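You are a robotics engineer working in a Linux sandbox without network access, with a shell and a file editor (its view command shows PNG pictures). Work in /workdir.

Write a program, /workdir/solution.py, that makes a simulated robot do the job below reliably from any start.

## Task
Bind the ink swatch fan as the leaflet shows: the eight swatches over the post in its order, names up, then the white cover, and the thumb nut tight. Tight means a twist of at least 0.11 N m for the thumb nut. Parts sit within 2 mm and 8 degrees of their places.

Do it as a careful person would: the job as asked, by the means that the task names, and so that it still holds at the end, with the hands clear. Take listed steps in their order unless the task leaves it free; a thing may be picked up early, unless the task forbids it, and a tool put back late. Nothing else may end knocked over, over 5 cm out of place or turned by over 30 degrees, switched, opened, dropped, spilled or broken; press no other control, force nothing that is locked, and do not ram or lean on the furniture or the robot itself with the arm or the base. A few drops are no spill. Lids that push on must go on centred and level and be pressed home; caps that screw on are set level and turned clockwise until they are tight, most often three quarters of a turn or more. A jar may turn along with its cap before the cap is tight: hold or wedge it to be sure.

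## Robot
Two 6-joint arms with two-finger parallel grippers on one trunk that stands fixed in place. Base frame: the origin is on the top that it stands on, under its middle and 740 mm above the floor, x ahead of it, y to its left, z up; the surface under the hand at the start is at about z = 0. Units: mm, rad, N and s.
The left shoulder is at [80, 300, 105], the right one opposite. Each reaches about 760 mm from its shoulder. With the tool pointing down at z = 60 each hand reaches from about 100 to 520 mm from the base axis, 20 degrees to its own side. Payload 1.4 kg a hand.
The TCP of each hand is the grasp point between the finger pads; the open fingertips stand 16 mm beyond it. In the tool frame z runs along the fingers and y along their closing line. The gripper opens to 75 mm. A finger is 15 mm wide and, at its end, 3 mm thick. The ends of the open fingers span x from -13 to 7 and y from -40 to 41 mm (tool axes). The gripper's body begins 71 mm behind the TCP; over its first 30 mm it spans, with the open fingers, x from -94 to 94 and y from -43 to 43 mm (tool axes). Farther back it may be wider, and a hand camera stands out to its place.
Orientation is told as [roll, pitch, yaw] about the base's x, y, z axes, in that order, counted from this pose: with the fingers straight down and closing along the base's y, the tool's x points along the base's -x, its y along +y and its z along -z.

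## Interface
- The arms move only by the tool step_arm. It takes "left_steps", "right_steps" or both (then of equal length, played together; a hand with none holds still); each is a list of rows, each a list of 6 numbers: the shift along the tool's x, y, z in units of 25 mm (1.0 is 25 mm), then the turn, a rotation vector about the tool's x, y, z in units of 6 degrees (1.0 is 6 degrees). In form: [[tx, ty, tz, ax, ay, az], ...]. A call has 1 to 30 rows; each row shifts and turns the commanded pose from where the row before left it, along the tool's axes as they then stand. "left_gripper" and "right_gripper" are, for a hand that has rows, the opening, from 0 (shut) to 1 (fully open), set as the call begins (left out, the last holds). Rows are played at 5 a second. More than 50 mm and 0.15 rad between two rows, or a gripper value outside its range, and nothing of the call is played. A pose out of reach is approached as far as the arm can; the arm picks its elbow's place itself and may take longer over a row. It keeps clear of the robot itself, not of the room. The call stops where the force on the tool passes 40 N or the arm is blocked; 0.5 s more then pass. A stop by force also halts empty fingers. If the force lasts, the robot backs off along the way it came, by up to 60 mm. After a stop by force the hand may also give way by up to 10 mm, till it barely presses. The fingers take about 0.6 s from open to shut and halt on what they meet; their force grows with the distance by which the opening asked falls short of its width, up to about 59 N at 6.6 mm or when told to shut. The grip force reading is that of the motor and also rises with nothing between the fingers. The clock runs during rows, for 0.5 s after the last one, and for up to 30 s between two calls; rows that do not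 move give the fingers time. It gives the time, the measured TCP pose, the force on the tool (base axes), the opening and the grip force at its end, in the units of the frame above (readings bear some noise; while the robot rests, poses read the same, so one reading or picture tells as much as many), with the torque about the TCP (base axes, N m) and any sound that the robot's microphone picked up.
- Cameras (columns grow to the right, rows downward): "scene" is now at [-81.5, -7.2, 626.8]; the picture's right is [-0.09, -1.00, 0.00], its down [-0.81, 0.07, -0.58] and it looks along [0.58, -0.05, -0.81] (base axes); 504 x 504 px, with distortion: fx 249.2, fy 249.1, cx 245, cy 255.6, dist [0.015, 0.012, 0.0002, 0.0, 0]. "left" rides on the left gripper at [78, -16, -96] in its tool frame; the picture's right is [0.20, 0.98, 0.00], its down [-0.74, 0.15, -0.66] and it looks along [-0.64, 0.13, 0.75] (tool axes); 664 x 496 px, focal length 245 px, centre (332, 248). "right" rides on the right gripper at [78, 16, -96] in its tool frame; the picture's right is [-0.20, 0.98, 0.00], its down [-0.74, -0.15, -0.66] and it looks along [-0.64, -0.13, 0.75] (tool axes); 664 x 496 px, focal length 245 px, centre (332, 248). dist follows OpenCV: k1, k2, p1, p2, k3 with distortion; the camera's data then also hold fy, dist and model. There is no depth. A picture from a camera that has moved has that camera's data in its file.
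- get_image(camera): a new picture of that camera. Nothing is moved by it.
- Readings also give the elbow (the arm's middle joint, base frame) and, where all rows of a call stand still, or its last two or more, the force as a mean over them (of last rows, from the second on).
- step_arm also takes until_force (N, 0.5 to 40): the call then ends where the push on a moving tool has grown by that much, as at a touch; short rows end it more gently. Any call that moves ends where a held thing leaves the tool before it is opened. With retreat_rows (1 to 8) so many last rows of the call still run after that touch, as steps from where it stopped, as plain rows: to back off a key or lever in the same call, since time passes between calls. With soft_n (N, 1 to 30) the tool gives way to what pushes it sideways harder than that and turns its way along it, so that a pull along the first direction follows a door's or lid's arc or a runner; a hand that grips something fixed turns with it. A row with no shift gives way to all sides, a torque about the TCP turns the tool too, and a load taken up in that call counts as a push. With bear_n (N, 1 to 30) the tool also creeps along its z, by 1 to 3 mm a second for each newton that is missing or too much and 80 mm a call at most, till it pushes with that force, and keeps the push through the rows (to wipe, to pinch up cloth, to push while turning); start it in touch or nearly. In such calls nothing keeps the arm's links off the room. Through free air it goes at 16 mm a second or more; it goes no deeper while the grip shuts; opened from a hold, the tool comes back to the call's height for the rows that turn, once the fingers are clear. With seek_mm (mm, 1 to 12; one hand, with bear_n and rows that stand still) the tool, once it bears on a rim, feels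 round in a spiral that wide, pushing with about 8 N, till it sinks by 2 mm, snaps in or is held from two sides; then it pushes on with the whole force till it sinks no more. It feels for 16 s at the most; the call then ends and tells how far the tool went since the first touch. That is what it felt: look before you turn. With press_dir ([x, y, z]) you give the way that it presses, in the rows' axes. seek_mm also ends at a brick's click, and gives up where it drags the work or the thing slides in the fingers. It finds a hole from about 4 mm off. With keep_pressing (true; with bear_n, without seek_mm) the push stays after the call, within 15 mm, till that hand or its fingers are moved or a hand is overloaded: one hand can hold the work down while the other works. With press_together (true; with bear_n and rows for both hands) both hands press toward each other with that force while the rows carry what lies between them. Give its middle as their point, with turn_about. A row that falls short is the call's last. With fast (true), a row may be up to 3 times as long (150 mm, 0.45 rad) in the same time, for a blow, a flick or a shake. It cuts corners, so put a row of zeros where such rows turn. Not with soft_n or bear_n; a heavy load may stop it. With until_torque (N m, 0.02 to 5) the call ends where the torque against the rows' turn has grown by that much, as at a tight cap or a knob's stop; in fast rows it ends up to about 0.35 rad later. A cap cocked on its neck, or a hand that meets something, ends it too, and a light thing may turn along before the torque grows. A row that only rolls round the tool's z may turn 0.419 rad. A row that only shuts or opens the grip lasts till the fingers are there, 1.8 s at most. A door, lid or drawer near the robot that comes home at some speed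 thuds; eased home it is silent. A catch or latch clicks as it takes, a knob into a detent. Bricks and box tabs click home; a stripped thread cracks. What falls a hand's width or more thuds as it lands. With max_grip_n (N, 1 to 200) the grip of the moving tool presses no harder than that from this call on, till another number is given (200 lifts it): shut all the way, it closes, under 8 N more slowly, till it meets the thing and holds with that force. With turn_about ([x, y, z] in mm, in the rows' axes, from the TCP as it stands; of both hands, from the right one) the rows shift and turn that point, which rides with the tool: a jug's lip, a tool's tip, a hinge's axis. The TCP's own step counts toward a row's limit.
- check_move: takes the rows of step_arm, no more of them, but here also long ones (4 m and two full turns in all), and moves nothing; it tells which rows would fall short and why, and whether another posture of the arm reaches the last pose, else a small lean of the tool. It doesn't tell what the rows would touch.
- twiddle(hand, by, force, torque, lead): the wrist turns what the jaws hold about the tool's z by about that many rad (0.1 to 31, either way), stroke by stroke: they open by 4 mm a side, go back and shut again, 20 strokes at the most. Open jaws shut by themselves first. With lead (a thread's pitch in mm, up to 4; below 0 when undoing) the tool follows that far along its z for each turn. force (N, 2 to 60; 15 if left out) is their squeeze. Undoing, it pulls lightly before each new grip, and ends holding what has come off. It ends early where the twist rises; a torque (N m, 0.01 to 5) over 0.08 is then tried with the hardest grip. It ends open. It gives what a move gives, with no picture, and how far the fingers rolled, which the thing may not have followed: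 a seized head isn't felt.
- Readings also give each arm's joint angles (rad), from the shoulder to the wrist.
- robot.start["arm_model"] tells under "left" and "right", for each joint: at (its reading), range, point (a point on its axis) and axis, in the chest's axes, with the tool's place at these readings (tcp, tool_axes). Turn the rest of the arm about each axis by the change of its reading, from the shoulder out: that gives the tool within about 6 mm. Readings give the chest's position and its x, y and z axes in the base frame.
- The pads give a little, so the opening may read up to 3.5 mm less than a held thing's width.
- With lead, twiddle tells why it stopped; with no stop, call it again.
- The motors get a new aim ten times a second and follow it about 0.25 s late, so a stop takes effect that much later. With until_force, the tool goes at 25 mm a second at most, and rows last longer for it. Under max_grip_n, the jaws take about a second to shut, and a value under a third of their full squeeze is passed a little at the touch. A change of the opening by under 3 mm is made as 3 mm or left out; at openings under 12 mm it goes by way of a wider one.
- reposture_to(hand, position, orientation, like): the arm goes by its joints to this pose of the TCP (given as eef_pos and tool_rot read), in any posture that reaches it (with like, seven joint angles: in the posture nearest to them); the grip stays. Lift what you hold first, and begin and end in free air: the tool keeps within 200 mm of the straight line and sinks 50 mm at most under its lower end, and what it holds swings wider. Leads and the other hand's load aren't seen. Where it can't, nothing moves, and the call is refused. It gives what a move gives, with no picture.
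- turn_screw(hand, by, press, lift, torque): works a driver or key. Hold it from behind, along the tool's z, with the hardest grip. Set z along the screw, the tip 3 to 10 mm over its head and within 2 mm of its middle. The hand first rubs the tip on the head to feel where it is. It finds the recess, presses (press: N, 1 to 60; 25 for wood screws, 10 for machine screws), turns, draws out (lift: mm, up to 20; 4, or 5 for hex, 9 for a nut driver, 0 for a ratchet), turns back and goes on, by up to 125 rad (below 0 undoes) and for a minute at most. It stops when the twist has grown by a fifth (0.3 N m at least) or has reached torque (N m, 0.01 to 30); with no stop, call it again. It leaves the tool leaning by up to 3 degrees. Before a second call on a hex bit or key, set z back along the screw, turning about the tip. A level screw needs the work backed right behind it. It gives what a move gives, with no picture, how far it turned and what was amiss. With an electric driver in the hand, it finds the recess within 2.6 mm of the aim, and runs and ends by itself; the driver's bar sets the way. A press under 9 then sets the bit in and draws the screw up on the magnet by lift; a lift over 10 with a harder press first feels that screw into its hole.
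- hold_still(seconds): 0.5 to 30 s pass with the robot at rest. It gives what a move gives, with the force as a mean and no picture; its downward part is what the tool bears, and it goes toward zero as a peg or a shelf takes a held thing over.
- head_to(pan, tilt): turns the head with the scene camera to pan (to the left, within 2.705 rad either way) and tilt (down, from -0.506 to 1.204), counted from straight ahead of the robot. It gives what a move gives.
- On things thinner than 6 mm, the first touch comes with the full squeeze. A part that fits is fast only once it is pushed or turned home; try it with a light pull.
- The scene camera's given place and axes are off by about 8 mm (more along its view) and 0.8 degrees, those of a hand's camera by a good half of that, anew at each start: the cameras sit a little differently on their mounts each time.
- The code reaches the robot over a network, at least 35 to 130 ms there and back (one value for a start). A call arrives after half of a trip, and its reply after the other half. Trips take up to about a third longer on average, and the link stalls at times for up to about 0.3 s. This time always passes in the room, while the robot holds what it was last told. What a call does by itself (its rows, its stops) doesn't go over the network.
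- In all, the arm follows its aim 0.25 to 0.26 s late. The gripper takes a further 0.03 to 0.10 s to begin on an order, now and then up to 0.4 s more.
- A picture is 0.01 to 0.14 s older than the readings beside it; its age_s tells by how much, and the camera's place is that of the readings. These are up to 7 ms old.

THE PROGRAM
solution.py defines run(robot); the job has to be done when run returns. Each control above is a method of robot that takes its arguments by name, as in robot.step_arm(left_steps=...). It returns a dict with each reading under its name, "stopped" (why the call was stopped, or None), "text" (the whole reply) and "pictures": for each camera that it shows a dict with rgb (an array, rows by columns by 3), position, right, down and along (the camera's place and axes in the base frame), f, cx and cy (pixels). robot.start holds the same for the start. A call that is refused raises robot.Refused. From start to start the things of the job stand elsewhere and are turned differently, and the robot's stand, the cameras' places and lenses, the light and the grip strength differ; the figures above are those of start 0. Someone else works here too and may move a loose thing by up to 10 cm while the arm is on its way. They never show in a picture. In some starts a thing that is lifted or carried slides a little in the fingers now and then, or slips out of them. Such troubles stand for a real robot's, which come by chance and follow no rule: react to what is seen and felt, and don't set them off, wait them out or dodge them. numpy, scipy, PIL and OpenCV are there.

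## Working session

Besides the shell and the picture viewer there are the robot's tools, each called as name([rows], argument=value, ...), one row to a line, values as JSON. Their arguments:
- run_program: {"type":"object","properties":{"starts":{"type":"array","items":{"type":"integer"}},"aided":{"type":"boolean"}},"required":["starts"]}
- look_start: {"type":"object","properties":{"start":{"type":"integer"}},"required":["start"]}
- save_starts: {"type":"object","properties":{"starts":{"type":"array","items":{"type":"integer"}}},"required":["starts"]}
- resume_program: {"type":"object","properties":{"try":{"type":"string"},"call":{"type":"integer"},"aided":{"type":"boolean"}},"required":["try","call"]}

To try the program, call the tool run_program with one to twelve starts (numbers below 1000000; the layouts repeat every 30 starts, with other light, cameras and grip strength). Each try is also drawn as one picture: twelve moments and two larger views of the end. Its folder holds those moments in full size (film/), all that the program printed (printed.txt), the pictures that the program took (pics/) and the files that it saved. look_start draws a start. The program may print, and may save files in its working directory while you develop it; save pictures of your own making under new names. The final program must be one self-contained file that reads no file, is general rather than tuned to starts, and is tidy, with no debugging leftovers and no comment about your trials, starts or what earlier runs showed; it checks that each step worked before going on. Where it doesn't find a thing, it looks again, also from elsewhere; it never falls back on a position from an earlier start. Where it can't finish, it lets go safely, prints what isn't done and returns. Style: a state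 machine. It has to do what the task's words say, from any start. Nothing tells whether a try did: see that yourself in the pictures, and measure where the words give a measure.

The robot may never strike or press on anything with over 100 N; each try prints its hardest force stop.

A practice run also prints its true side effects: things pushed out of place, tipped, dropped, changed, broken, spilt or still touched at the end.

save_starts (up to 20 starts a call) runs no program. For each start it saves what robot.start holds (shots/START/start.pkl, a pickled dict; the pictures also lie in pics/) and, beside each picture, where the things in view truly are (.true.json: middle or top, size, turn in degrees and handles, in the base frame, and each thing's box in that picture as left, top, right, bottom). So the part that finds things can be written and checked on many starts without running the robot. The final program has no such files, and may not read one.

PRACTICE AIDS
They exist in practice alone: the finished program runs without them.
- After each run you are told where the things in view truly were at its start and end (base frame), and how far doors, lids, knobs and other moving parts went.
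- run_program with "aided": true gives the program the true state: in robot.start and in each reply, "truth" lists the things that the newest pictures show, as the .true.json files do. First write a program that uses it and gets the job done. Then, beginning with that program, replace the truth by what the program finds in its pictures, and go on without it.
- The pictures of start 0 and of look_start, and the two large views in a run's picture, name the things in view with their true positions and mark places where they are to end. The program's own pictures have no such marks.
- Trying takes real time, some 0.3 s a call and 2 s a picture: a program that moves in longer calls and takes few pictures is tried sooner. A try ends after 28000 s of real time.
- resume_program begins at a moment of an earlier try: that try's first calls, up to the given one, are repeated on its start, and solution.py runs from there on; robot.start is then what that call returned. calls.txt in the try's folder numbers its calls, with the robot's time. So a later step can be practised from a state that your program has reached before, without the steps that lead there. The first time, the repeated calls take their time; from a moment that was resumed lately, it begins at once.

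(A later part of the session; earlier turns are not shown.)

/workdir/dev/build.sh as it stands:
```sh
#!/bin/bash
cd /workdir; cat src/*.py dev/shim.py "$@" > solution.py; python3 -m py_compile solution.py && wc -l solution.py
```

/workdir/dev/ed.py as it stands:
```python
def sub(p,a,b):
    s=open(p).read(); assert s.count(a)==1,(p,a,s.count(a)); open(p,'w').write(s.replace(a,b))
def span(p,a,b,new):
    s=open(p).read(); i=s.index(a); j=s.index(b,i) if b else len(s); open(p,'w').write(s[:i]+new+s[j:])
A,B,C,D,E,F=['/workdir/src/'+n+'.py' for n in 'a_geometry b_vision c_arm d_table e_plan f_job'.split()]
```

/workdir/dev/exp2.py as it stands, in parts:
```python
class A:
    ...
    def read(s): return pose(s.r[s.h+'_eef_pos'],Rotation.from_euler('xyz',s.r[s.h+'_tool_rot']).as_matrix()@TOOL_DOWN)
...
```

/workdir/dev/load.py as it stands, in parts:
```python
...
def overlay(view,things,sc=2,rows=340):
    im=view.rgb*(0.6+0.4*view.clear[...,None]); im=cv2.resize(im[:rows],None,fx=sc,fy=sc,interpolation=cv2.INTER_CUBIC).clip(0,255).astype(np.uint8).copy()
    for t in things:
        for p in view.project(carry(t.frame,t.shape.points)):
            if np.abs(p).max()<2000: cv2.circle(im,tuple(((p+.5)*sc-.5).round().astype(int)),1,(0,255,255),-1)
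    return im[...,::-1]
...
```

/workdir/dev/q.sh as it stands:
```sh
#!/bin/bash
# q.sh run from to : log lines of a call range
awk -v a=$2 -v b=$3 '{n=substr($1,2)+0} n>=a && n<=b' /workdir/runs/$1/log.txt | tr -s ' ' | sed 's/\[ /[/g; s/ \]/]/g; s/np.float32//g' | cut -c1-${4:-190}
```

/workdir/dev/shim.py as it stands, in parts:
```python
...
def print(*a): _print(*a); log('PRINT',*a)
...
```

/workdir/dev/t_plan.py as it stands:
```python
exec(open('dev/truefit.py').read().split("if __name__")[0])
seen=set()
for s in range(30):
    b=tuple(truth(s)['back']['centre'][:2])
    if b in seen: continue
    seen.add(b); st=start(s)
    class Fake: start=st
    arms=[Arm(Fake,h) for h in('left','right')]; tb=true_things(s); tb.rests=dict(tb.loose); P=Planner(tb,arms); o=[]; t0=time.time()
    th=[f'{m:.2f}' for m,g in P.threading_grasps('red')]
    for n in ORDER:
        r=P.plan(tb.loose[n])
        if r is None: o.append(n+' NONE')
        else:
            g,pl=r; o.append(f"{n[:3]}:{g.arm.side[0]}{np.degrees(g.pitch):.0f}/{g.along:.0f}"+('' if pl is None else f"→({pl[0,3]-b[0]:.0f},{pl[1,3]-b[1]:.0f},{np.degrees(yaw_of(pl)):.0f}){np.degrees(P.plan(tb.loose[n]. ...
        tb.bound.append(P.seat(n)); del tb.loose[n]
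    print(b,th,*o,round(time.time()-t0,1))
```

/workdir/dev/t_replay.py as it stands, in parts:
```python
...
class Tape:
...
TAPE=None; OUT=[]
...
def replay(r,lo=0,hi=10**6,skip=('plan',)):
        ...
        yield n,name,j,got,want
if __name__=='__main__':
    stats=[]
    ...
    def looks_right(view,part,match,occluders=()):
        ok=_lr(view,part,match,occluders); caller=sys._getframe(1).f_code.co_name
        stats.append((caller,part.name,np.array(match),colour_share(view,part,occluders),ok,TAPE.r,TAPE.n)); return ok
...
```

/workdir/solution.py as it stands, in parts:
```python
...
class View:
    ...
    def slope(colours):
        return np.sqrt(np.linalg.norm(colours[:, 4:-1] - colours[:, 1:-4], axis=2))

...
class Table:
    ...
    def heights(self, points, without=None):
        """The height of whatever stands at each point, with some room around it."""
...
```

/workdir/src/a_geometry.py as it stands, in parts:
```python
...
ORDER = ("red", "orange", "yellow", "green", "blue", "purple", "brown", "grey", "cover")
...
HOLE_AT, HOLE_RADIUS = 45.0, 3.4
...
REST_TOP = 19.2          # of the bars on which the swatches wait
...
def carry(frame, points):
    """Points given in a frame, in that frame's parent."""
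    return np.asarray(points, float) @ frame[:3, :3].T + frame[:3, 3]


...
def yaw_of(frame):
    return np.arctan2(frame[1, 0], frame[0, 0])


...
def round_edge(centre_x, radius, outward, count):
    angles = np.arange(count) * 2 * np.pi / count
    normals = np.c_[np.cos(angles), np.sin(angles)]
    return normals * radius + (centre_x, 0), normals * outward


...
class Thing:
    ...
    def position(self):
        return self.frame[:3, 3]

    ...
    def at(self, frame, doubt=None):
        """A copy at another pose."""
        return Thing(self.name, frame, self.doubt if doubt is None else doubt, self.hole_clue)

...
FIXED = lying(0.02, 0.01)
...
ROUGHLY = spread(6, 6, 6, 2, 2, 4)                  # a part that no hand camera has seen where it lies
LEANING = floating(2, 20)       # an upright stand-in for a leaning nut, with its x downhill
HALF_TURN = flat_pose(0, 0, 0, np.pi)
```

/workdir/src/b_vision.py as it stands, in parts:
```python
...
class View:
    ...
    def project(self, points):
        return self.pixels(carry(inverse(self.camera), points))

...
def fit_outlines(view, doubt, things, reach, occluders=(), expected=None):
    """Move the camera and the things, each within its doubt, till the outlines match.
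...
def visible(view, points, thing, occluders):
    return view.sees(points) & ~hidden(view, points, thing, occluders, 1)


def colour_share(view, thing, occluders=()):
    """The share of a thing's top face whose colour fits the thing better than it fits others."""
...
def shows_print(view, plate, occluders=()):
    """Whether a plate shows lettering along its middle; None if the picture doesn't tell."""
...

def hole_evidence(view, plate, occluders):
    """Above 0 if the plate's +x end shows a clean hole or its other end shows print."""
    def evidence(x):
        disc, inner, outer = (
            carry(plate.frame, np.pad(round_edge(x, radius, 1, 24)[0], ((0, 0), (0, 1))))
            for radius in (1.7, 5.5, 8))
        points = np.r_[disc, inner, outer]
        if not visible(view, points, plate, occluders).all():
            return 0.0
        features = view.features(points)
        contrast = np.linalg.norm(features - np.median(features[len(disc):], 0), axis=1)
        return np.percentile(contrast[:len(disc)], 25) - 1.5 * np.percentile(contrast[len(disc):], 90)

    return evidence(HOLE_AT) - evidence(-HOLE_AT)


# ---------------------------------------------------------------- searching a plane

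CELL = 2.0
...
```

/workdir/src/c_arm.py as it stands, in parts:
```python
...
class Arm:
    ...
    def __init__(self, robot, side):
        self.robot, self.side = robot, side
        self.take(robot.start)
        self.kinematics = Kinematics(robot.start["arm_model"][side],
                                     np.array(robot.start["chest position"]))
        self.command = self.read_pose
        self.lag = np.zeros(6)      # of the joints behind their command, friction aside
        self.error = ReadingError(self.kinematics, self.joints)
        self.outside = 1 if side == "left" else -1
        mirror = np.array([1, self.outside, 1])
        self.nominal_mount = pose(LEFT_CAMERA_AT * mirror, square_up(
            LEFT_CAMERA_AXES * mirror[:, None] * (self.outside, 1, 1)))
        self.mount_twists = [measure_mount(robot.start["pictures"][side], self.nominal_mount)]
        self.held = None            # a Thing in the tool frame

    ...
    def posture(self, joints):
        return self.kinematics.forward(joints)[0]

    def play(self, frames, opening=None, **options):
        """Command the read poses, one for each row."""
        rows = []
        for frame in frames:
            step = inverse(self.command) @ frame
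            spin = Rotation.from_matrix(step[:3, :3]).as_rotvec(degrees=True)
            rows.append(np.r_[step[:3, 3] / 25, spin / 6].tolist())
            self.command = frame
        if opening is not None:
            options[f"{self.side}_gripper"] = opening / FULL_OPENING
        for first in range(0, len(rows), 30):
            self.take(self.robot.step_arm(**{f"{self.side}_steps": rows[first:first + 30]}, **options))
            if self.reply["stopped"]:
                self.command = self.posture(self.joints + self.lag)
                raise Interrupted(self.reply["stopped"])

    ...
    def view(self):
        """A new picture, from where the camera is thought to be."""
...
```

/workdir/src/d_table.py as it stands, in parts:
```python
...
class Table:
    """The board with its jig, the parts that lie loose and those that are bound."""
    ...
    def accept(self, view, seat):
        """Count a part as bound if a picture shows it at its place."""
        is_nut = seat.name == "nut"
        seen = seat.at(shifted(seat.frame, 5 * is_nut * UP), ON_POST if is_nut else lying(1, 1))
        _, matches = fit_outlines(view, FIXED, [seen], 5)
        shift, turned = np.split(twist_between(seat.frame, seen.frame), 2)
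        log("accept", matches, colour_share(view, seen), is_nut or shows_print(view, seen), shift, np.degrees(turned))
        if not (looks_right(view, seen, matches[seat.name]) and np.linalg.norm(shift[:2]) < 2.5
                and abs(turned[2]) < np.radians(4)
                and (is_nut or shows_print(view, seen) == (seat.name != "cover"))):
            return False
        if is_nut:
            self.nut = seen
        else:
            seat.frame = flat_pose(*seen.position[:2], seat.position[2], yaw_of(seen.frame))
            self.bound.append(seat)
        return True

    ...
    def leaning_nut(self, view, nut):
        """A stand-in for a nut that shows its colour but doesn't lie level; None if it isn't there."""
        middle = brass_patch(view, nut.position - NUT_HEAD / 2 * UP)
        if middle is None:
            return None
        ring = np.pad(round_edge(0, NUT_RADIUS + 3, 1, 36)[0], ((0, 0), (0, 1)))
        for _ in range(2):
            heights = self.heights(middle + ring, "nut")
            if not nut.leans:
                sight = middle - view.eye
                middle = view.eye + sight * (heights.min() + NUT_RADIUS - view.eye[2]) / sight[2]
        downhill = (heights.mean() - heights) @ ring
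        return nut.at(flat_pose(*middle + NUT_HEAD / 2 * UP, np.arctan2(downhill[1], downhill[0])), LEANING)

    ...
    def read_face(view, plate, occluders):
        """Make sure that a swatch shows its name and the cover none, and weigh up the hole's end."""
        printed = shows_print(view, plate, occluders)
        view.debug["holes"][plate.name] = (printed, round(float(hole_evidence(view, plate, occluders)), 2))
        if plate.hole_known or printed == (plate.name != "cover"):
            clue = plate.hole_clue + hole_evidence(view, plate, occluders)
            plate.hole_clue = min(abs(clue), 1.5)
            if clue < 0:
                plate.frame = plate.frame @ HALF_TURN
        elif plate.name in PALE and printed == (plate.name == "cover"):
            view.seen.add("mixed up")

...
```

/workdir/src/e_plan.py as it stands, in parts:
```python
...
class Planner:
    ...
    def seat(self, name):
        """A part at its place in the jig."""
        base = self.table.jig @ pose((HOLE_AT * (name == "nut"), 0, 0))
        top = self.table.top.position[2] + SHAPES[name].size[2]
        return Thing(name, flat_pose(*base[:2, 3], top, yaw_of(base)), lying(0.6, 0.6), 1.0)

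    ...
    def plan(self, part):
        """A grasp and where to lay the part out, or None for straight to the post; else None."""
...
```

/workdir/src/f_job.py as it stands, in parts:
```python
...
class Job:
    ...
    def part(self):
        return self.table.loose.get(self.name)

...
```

```bash
cd /workdir && grep -h "STOPPED" runs/*/log.txt runs/*/printed.txt 2>/dev/null | sed 's/[0-9.]\+/N/g' | cut -c1-250 | sort | uniq -c; python3 - <<'E'
import pickle,glob,numpy as np
st=sum([pickle.load(open(f,'rb')) for f in glob.glob('dev/stats_*.pkl')],[])
for c in sorted({s[0] for s in st}):
    ss=[s for s in st if s[0]==c and s[2][0]>=25 and s[2][0]>=0.6*s[2][1]]
    e=np.array([s[2][2]/max(s[2][3],10) for s in ss])
    print(c,len(ss),'ends hist',np.histogram(e,np.r_[0:1.01:0.1]+1e-9-2e-9*(np.arange(11)==0))[0],'colour<0.7:',sum(s[3]<0.7 for s in ss))
    print('   ',[(s[5][-1],s[6],s[1],s[2].tolist(),round(s[3],2)) for s in ss if (s[2][2]/max(s[2][3],10)<0.6 or s[3]<0.7) and (c!='update' or s[2][1]>80)][:30])
E
dev/q.sh 017_start9 66 95 200
```

```text
      5 [N Ns] STOPPED step_arm stopped in row N (left hand): the held thing left the tool; the commanded pose is now the measured one
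      1 [N Ns] STOPPED step_arm stopped in row N (right hand): the held thing left the tool; the commanded pose is now the measured one
      5 [N Ns] STOPPED twiddle the arm has no room for the strokes
accept 53 ends hist [ 0  0  0  0  3  3  4  9  7 27] colour<0.7: 3
    [('8', 174, 'blue', [83, 110, 12, 24], np.float64(1.0)), ('8', 208, 'purple', [88, 110, 14, 24], np.float64(1.0)), ('8', 226, 'brown', [68, 110, 13, 24], np.float64(1.0)), ('0', 173, 'blue', [79, 110, 12, 24], np.float64(1.0)), ('9', 96, 'yellow', [78, 110, 24, 24], np.float64(0.15)), ('9', 99, 'yellow', [74, 110, 21, 24], np.float64(0.16)), ('9', 101, 'yellow', [82, 110, 17, 24], np.float64(0.17)), ('1', 274, 'grey', [87, 110, 12, 24], np.float64(1.0)), ('4', 312, 'cover', [79, 110, 13, 24], np.float64(1.0))]
fit_load 314 ends hist [  0   0   0   0   1   0   5  15  40 253] colour<0.7: 0
    [('9', 393, 'grey', [71, 110, 12, 24], np.float64(1.0))]
observe 48 ends hist [ 0  0  0  0  0  0  0  3 19 26] colour<0.7: 0
    []
update 1768 ends hist [   9    3    2    3   19   30   76   94  128 1404] colour<0.7: 0
    [('0', 49, 'blue', [80, 81, 1, 1], np.float64(1.0)), ('9', 6, 'yellow', [73, 96, 11, 24], np.float64(0.78)), ('9', 8, 'brown', [76, 110, 14, 24], np.float64(1.0)), ('9', 8, 'brown', [76, 110, 14, 24], np.float64(1.0)), ('9', 13, 'grey', [76, 110, 4, 24], np.float64(1.0)), ('1', 6, 'brown', [69, 83, 7, 19], np.float64(1.0)), ('1', 6, 'brown', [67, 83, 8, 19], np.float64(1.0)), ('1', 6, 'brown', [67, 83, 8, 19], np.float64(1.0)), ('4', 15, 'red', [92, 110, 13, 24], np.float64(1.0)), ('4', 15, 'red', [92, 110, 13, 24], np.float64(1.0)), ('4', 17, 'red', [93, 110, 13, 24], np.float64(1.0)), ('4', 17, 'red', [93, 110, 13, 24], np.float64(1.0)), ('4', 73, 'brown', [78, 91, 9, 16], np.float64(1.0)), ('4',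 73, 'brown', [78, 91, 9, 16], np.float64(1.0)), ('4', 217, 'brown', [68, 84, 4, 12], np.float64(1.0)), ('4', 217, 'brown', [75, 88, 6, 12], np.float64(1.0)), ('4', 217, 'brown', [75, 88, 6, 12], np.float64(1.0))]
[66 121s] STATE confirm orange
[67 121s] see l [-0.4 -0.8 -0.8 0.2 -0.1 -0.] n1 [291 359] boa73/73 blo95/118 red65/110 blu38/38 bro20/20 
[67 121s] accept {'orange': (86, 110)} 1.0 True [-0.55 -0.24 0.01] [-0. -0. -0.25]
[67 121s] bound [-0.6 -0.2 4. 0. 0. -0.3]
[67 121s] STATE locate yellow
[67 121s] STATE plan yellow
[67 121s] plan yellow right 0 0 (array([237.12, -46.82, 12.]), 45)
[67 121s] STATE pick yellow
[70 130s] see r [1.9 -1.1 0. 0.2 -0.1 0.5] n1 [267 275] boa53/53 blo11/13 yel104/110 bro99/99 
[72 132s] see r [0.3 -0.8 -0. -0.1 -0.1 -0.2] n1 [241 248] boa47/47 yel104/110 bro90/91 
[74 136s] grip 1 37.3 21.0 [-0.8 -0.5 -1.2 -0.3 0.2 0.]
[76 137s] see r [-0.2 0.6 -0.4 0.1 -0. 0.] n1 [181 182] boa52/52 blo21/22 bro108/108 ((98, 110), np.float64(1.0)) 
[76 137s] in hand [-0.59 -0.07 9.64]
[76 137s] STATE lay_out yellow
[78 142s] see r [-1.5 1.1 -2.3 -0.6 -0.2 -0.] n1 [366 393] boa48/50 blo65/66 ora35/36 blu60/61 bro82/83 nut57/62 gre19/35 ((95, 110), np.float64(1.0)) 
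[82 146s] refit yellow (105, 110) True [-0.5 1.5 -0. -0. 0. 0.2]
[82 146s] see r [-0.2 1.4 -1.2 0. -0.3 0.1] n1 [556 607] boa70/71 blo85/90 ora69/76 gre45/49 blu90/90 bro103/110 nut57/62 gre37/59 
[82 146s] laid True [-0.5 1.5 0. 0. 0. 0.2]
[82 146s] STATE locate yellow
[82 146s] STATE plan yellow
[82 146s] plan yellow left 0 40.0 None
[82 146s] STATE pick yellow
[86 158s] see l [1.9 0.8 -0.4 0. 0.1 0.1] n1 [416 475] boa36/36 blo58/91 ora93/110 blu32/32 bro96/96 yel101/110 
[88 161s] see l [0. 0.2 -0.6 -0.1 0.1 -0.] n1 [336 403] boa19/19 blo57/91 ora88/110 bro70/73 yel102/110 
[90 164s] grip 1 37.0 21.0 [-0.6 0.5 1.6 0.2 -0. 0.]
[92 166s] see l [-0.1 -1. -0.7 -0. 0.1 -0.] n1 [299 359] boa23/26 blo62/92 ora84/110 blu36/37 bro94/94 ((91, 110), np.float64(1.0)) 
[92 166s] in hand [-40.38 -0. 15.26]
[92 166s] STATE thread yellow
[93 170s] STOPPED step_arm stopped in row 9 (left hand): the held thing left the tool; the commanded pose is now the measured one
[93 170s] PRINT thread: stopped in row 9 (left hand): the held thing left the tool; the commanded pose is now the measured one
[93 170s] STATE recover yellow
[95 172s] STATE confirm yellow
```

```bash
cd /workdir && python3 - <<'E'
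exec(open('dev/ed.py').read())
sub(D,"""        if not (looks_right(view, seen, matches[seat.name]) and np.linalg.norm(shift[:2]) < 2.5
                and abs(turned[2]) < np.radians(4)
""","""        hits, count = matches[seat.name][:2]
        if not (hits > 0.5 * max(count, 50) and colour_share(view, seen) > 0.5
                and np.linalg.norm(shift[:2]) < 2.5 and abs(turned[2]) < np.radians(4)
""")
sub(C,"self.command = self.posture(self.joints + self.lag)\n                raise","self.command = self.read_pose\n                raise")
E
cat > dev/t_hole.py <<'E'
exec(open('/workdir/dev/t_replay.py').read().split("if __name__")[0])
SIDE=dict(red=-1,orange=1,yellow=-1,green=-1,blue=1,purple=1,brown=-1,grey=1,cover=-1)
res=[]
_rf=Table.read_face
def rf(view,plate,occ):
    if plate.position[2]>REST_TOP and abs(plate.frame[0,0])>0.95:
        res.append((TAPE.r[-1],TAPE.n,plate.name,round(float(hole_evidence(view,plate,occ)*np.sign(plate.frame[0,0])*SIDE[plate.name]),2),shows_print(view,plate,occ)))
    _rf(view,plate,occ)
Table.read_face=staticmethod(rf)
for r in sys.argv[1].split(','):
    for x in replay(r,0,300): pass
for n in ORDER:
    e=np.array([x[3] for x in res if x[2]==n]); print(n,len(e),'zero',(e==0).sum(),'pct',np.percentile(e[e!=0],[0,5,25,50,100]).round(2),'print',collections.Counter(x[4] for x in res if x[2]==n))
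print([x for x in res if x[3]<-0.05])
E
(python3 dev/t_hole.py 017_start1,017_start4,017_start5,017_start7 > dev/o1.txt 2>&1 &  python3 dev/t_hole.py 017_start8,017_start0,017_start9,017_start15 > dev/o2.txt 2>&1; wait); grep -v "^pick\|^thread" dev/o1.txt dev/o2.txt -h | cut -c1-900
```

```text
red 16 zero 0 pct [1.35 1.35 1.42 1.78 2.73] print Counter({True: 12, None: 4})
orange 38 zero 2 pct [0.46 0.5  0.69 1.   2.18] print Counter({True: 31, None: 7})
yellow 17 zero 0 pct [0.89 0.9  1.09 1.46 1.87] print Counter({True: 17})
green 33 zero 0 pct [0.58 0.64 0.74 1.05 2.23] print Counter({True: 23, None: 10})
blue 49 zero 3 pct [0.24 0.31 0.62 0.92 2.04] print Counter({True: 26, None: 23})
purple 34 zero 0 pct [0.02 0.02 0.08 0.52 1.24] print Counter({True: 29, None: 5})
brown 64 zero 5 pct [0.24 0.42 0.66 0.79 2.01] print Counter({True: 43, None: 21})
grey 58 zero 7 pct [-1.16 -0.01  0.16  1.01  1.9 ] print Counter({True: 31, None: 27})
cover 46 zero 4 pct [0.64 0.7  1.02 1.18 2.34] print Counter({False: 31, None: 15})
[('7', 10, 'grey', -1.16, None)]
red 16 zero 0 pct [1.17 1.25 1.39 1.7  2.57] print Counter({True: 14, None: 2})
orange 33 zero 4 pct [0.43 0.47 1.1  1.42 2.13] print Counter({True: 31, None: 2})
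yellow 17 zero 0 pct [1.05 1.16 1.38 1.47 1.91] print Counter({True: 17})
green 30 zero 0 pct [0.67 0.69 0.8  1.1  2.25] print Counter({True: 24, None: 6})
blue 56 zero 9 pct [0.03 0.37 0.68 0.85 2.04] print Counter({True: 33, None: 23})
purple 35 zero 0 pct [0.03 0.05 0.32 0.62 1.2 ] print Counter({True: 32, None: 3})
brown 86 zero 10 pct [-0.64  0.18  0.45  0.68  2.26] print Counter({True: 68, None: 18})
grey 68 zero 3 pct [-1.98 -1.63  0.2   1.08  2.48] print Counter({True: 38, None: 30})
cover 51 zero 9 pct [-0.15  0.58  0.95  1.25  2.1 ] print Counter({False: 34, None: 16, True: 1})
[('0', 21, 'cover', -0.15, True), ('9', 8, 'brown', -0.64, True), ('9', 10, 'grey', -1.04, True), ('9', 34, 'grey', -1.98, None), ('9', 36, 'grey', -1.78, None), ('9', 38, 'grey', -1.91, None), ('9', 42, 'grey', -1.92, None)]
```

```bash
cd /workdir && cat > dev/t_show.py <<'E'
exec(open('/workdir/dev/t_replay.py').read().split("if __name__")[0])
tiles=[]
_rf=Table.read_face
def rf(view,plate,occ):
    if (TAPE.r,TAPE.n,plate.name) in want:
        im=overlay(view,[plate],2).copy(); p=view.project(plate.position[None])[0]*2
        im=cv2.getRectSubPix(im,(620,620),(float(p[0]),float(p[1])))
        m=fit_outlines(view,FIXED,[plate.at(plate.frame,FIXED)],2,occ)[1][plate.name]
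        cv2.putText(im,f'{TAPE.r} {TAPE.n} {plate.name} {m} z{plate.position[2]:.1f}',(3,14),0,0.5,(0,0,255),1); tiles.append(im)
    _rf(view,plate,occ)
Table.read_face=staticmethod(rf)
want=[('017_start7',10,'grey'),('017_start9',8,'brown'),('017_start9',10,'grey'),('017_start9',34,'grey'),('017_start0',21,'cover'),('017_start9',42,'grey')]
for r in sorted({w[0] for w in want}):
    for x in replay(r,0,45): pass
while len(tiles)%3: tiles.append(np.zeros_like(tiles[0]))
cv2.imwrite('/workdir/view/t.png',np.vstack([np.hstack(tiles[i:i+3]) for i in range(0,len(tiles),3)]))
E
python3 dev/t_show.py
```

```text
(no output)
```

View /workdir/view/t.png

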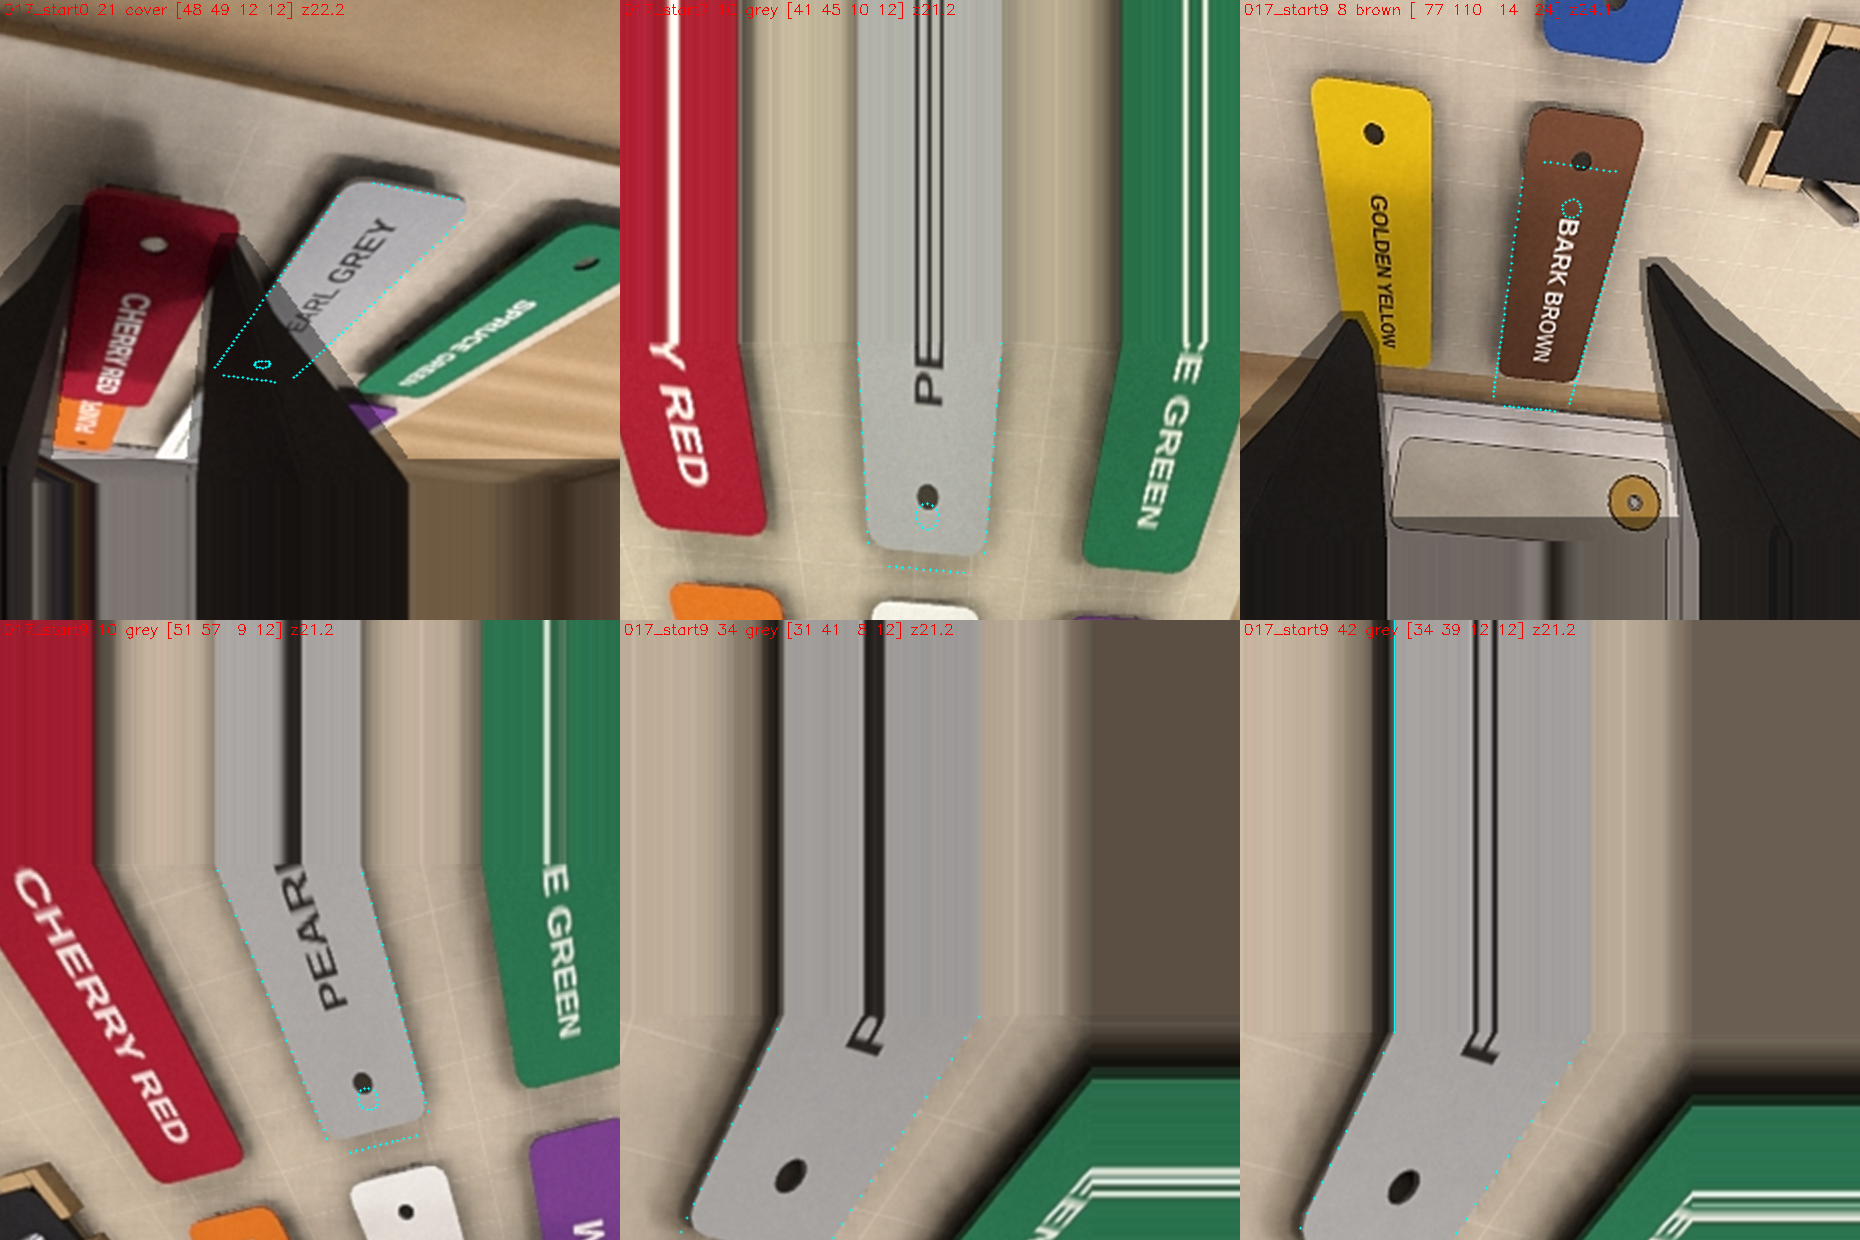

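```bash
cd /workdir && python3 - <<'E'
exec(open('dev/ed.py').read())
span(B,"def hole_evidence(","# ---------------------------------------------------------------- searching",'''def hole_evidence(view, plate, occluders):
    """Above 0 if the plate's +x end shows a clean hole or its other end shows none."""
    rings = np.pad([round_edge(0, radius, 1, 24)[0] for radius in (1.7, 5.5, 8)], ((0, 0), (0, 0), (0, 1)))
    shifts = np.arange(-12, 13, 1.5)

    def evidence(x):
        points = carry(plate.frame, rings.reshape(-1, 3) + np.outer(x + shifts, (1, 0, 0))[:, None])
        seen = visible(view, points, plate, occluders).all(1)
        features = view.features(points)
        contrast = np.linalg.norm(features - np.median(features[:, 24:], 1, keepdims=True), axis=2)
        clean = np.percentile(contrast[:, :24], 25, 1) - 1.5 * np.percentile(contrast[:, 24:], 90, 1)
        best = clean[seen].max(initial=0)
        return best if best > 0.15 else -0.2 * seen.all()

    return evidence(HOLE_AT) - evidence(-HOLE_AT)


''')
sub(D,"min(abs(clue), 1.5)","min(abs(clue), 1.0)")
E
(python3 dev/t_hole.py 017_start1,017_start4,017_start5,017_start7 > dev/o1.txt 2>&1 &  python3 dev/t_hole.py 017_start8,017_start0,017_start9,017_start15 > dev/o2.txt 2>&1; wait); grep -v "^pick\|^thread" dev/o1.txt dev/o2.txt -h | cut -c1-900
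```

```text
red 16 zero 0 pct [0.2  0.2  0.7  1.15 1.62] print Counter({True: 12, None: 4})
orange 38 zero 5 pct [0.2  0.2  0.2  0.8  1.66] print Counter({True: 31, None: 7})
yellow 17 zero 0 pct [0.82 0.87 1.03 1.46 1.99] print Counter({True: 17})
green 33 zero 4 pct [0.2  0.2  0.2  0.77 1.45] print Counter({True: 23, None: 10})
blue 49 zero 8 pct [0.2  0.33 0.58 0.78 1.47] print Counter({True: 26, None: 23})
purple 34 zero 1 pct [0.2  0.2  0.2  0.67 1.42] print Counter({True: 29, None: 5})
brown 64 zero 5 pct [0.2  0.31 0.64 0.76 1.69] print Counter({True: 43, None: 21})
grey 58 zero 8 pct [0.2  0.2  0.2  1.02 1.81] print Counter({True: 31, None: 27})
cover 46 zero 4 pct [0.59 0.69 1.   1.15 1.98] print Counter({False: 31, None: 15})
[]
red 16 zero 1 pct [0.2  0.2  0.86 1.08 1.57] print Counter({True: 14, None: 2})
orange 33 zero 4 pct [0.2  0.2  0.75 1.01 1.68] print Counter({True: 31, None: 2})
yellow 17 zero 0 pct [1.03 1.13 1.47 1.55 1.86] print Counter({True: 17})
green 30 zero 2 pct [0.2  0.2  0.55 0.86 1.39] print Counter({True: 24, None: 6})
blue 56 zero 11 pct [-0.2   0.22  0.6   0.76  1.43] print Counter({True: 33, None: 23})
purple 35 zero 1 pct [0.2  0.2  0.25 0.76 1.37] print Counter({True: 32, None: 3})
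brown 85 zero 10 pct [-0.2   0.17  0.4   0.62  1.89] print Counter({True: 67, None: 18})
grey 68 zero 6 pct [0.2  0.2  0.3  1.04 2.3 ] print Counter({True: 38, None: 30})
cover 51 zero 8 pct [-0.2   0.47  0.86  1.11  1.69] print Counter({False: 34, None: 16, True: 1})
[('0', 21, 'cover', -0.2, True), ('0', 103, 'blue', -0.2, None), ('0', 196, 'brown', -0.2, True), ('9', 261, 'brown', -0.08, True)]
```

```bash
cd /workdir && grep -n "hole_known\|True)" dev/truefit.py | head; (time python3 dev/t_plan.py) 2>&1 | cut -c1-330 & python3 - <<'E'
exec(open('/workdir/dev/t_replay.py').read().split("if __name__")[0])
for n,name,j,got,want in replay('017_start15',285,335):
    print(n,name,got,want,[o for o in OUT if o[1] in('refit','brass')][-2:], j.part and (j.part.position, j.part.leans, np.degrees(yaw_of(j.part.frame))))
    if j.part and j.part.leans:
        t=time.time(); p=j.planner.plan(j.part); print('   plan',p and (p[0].key,p[1][:3,3],np.degrees(yaw_of(p[1]))),time.time()-t)
E
wait
```

```text
4:    for n in ORDER: t=T[n]; tb.loose[n]=Thing(n,flat_pose(*t['centre'][:2],19+thickness(n),np.radians(t['yaw']+180)),FIXED,True)
285 locate (287, 'plan') (287, 'plan') [(287, 'refit', 'nut', array([32, 62, 11, 26]), np.False_, array([11.33, -8.14, -3.05, 11.5 , 20.3 , -2.86])), (287, 'brass', np.float64(0.48), 267, array([ 477.29, -183.31,   21.8 ]))] (array([ 483.11, -183.53,   16.4 ]), True, np.float64(-179.25219429807726))
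   plan (('right', 3.141592653589793, np.float64(-0.5061454830783556), 0), array([253.52,  59.23,  23.  ]), np.float64(165.3132386059419)) 0.4018375873565674
287 locate (289, 'plan') (289, 'plan') [(289, 'refit', 'nut', array([31, 62, 11, 26]), np.False_, array([ 2.92,  0.57, -6.34, 10.01,  4.76, -2.36])), (289, 'brass', np.float64(0.5), 252, array([ 478.96, -183.78,   17.95]))] (array([ 482.9 , -183.47,   16.4 ]), True, np.float64(-179.19967253482403))
   plan (('right', 3.141592653589793, np.float64(-0.5061454830783556), 0), array([253.52,  59.23,  23.  ]), np.float64(165.3132386059419)) 0.4057180881500244
289 locate (291, 'plan') (295, 'plan') [(291, 'refit', 'nut', array([32, 62, 15, 26]), np.False_, array([ 0.85,  0.05, -1.92, -1.94, -1.71,  0.6 ])), (291, 'brass', np.float64(0.5), 274, array([ 480.91, -183.77,   14.95]))] (array([ 483.02, -183.61,   16.4 ]), True, np.float64(-179.22949967225645))
   plan (('right', 3.141592653589793, np.float64(-0.5061454830783556), 0), array([253.52,  59.23,  23.  ]), np.float64(165.3132386059419)) 0.40818214416503906
295 locate (297, 'plan') (301, 'search') [(297, 'refit', 'nut', array([29, 62, 12, 26]), np.False_, array([-2.01, -2.03, -0.08,  6.82, -1.78, -1.85])), (297, 'brass', np.float64(0.51), 274, array([ 480.75, -183.23,   15.18]))] (array([ 482.92, -183.12,   16.4 ]), True, np.float64(-179.20467900269728))
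   plan (('right', 3.141592653589793, np.float64(-0.5061454830783556), 0), array([253.52,  59.23,  23.  ]), np.float64(165.3132386059419)) 0.4059109687805176
301 search (325, 'locate') (325, 'locate') [] None
325 locate (325, 'search') (325, 'search') [] None
325 search (328, 'locate') (328, 'locate') [] (array([ 473.52, -178.33,   23.  ]), False, np.float64(0.0))
328 locate (330, 'plan') (334, 'search') [(330, 'refit', 'nut', array([30, 62, 13, 26]), np.False_, array([ 5.95, -3.89, -4.92, 11.49, 14.59, -1.28])), (330, 'brass', np.float64(0.5), 248, array([ 477.57, -183.16,   20.09]))] (array([ 483.03, -182.84,   16.4 ]), True, np.float64(-179.23456657537122))
   plan (('right', 3.141592653589793, np.float64(-0.5061454830783556), 0), array([253.52,  59.23,  23.  ]), np.float64(165.3132386059419)) 0.39447999000549316
334 search (358, 'locate') (358, 'locate') [] None
(320.0, -90.0) ['0.02', '0.25', '0.35', '0.43', '0.51'] red:l-8/40 ora:r-15/-35→(-80,0,90)-8 yel:r0/0→(-90,0,120)-8 gre:l-8/40 blu:r0/0→(-80,0,90)-8 pur:l0/0→(-90,0,180)-8 bro:r0/0→(-90,0,120)-8 gre:r-15/0→(-80,0,90)-8 cov:l-8/40 2.9
(270.0, -40.0) ['0.26', '0.42', '0.55', '0.62', '0.68'] red:l0/40 ora:r-15/-35→(-80,0,90)0 yel:r0/0→(-90,0,135)0 gre:l0/-35→(-80,0,90)0 blu:r0/0→(-80,0,90)0 pur:l0/0→(-90,0,45)0 bro:r0/0→(-90,0,135)0 gre:r-29/0→(-80,0,90)0 cov:l0/40 3.4
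(320.0, 10.0) ['0.29', '0.41', '0.52', '0.61', '0.66'] red:l0/40 ora:l0/0→(-90,0,-135)0 yel:r0/0→(-90,0,135)0 gre:l0/-35→(-80,0,90)0 blu:r0/0→(-80,0,90)0 pur:l0/0→(-90,0,-135)0 bro:l-29/40 gre:l0/35→(-90,0,180)0 cov:l0/40 3.5
(320.0, 60.0) ['0.34', '0.44', '0.52', '0.60', '0.68'] red:l0/40 ora:l0/0→(-90,0,-135)0 yel:r0/0→(-90,0,135)0 gre:l0/-35→(-80,0,90)0 blu:r0/-35→(-80,0,90)0 pur:l0/0→(-90,0,-135)0 bro:l-22/40 gre:l15/0→(-90,0,180)0 cov:l0/40 3.6
(270.0, 60.0) ['0.38', '0.48', '0.56', '0.64', '0.72'] red:l0/0→(-80,0,90)0 ora:l0/0→(-90,0,180)0 yel:l-29/40 gre:l15/-35→(-90,0,45)0 blu:l0/0→(-80,0,90)0 pur:l0/0→(-90,0,180)0 bro:l-8/40 gre:l15/35→(-90,0,180)0 cov:l0/40 3.6
(370.0, 10.0) ['0.20', '0.34', '0.45', '0.51', '0.56'] red:l-8/40 ora:l0/-35→(-90,0,-135)-8 yel:r0/0→(-90,0,120)-8 gre:l0/40 blu:r0/0→(-80,0,90)-8 pur:l0/0→(-90,0,-135)-8 bro:r0/35→(-90,0,135)-8 gre:l0/0→(-90,0,-135)-8 cov:l-8/40 3.7
(370.0, 60.0) ['0.28', '0.38', '0.46', '0.54', '0.61'] red:l0/40 ora:l0/-35→(-90,0,-135)0 yel:r0/35→(-90,0,135)0 gre:l0/40 blu:r-15/0→(-80,0,90)0 pur:l0/0→(-90,0,-135)0 bro:l-29/40 gre:l0/35→(-80,0,75)0 cov:l0/40 2.9
(270.0, 10.0) ['0.34', '0.46', '0.57', '0.68', '0.75'] red:l0/40 ora:r-29/-35→(-80,0,90)0 yel:r0/0→(-90,0,135)0 gre:l15/-35→(-90,0,45)0 blu:l0/40 pur:l0/0→(-90,0,180)0 bro:l-29/40 gre:l0/35→(-90,0,180)0 cov:l0/40 3.0
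(320.0, -40.0) ['0.19', '0.35', '0.47', '0.53', '0.60'] red:l-8/40 ora:r-29/0→(-80,0,90)-8 yel:r0/0→(-90,0,120)-8 gre:l0/0→(-80,0,90)-8 blu:r0/0→(-80,0,90)-8 pur:l0/0→(-90,0,-135)0 bro:r0/0→(-90,0,120)-8 gre:r-29/-35→(-80,0,90)-8 cov:l-8/40 3.5
(270.0, -90.0) ['0.14', '0.34', '0.44', '0.52', '0.59'] red:l-8/40 ora:r-15/0→(-80,0,90)-8 yel:r15/35→(-90,0,120)-8 gre:l-15/0→(-80,0,90)-8 blu:r0/35→(-80,0,90)-8 pur:r29/-35→(-90,0,105)-8 bro:r15/35→(-90,0,120)-8 gre:r-15/0→(-80,0,90)-8 cov:l-8/40 3.4
(370.0, 110.0) ['0.33', '0.40', '0.46', '0.51', '0.56'] red:l0/40 ora:l0/0→(-80,0,75)0 yel:l-29/40 gre:l0/40 blu:r-15/-35→(-80,0,90)0 pur:l0/0→(-80,0,75)0 bro:l-15/40 gre:l0/35→(-80,0,75)0 cov:l0/40 2.2
(370.0, -40.0) ['0.07', '0.25', '0.35', '0.43', '0.49'] red:l-8/40 ora:r-29/-35→(-80,0,90)-8 yel:r0/0→(-90,0,120)-8 gre:l-8/40 blu:r0/0→(-80,0,90)-8 pur:l0/-35→(-90,0,-135)-8 bro:r0/0→(-90,0,120)-8 gre:r29/-35→(-90,0,105)-8 cov:l-8/40 3.2

real	0m43.730s
user	0m43.177s
sys	0m0.528s
```

```bash
cd /workdir && python3 - <<'E'
exec(open('dev/ed.py').read())
sub(A,"with its x downhill","with its x along the lean")
sub(D,"downhill = (heights.mean() - heights) @ ring","slope = (heights - heights.mean()) @ ring")
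sub(D,"np.arctan2(downhill[1], downhill[0])","np.arctan2(slope[1], slope[0])")
E
dev/build.sh && python3 -c "
import ast;ast.parse(open('solution.py').read())" && python3 -m pyflakes solution.py 2>&1 | head
```

```text
1845 solution.py
python3.13: No module named pyflakes
```

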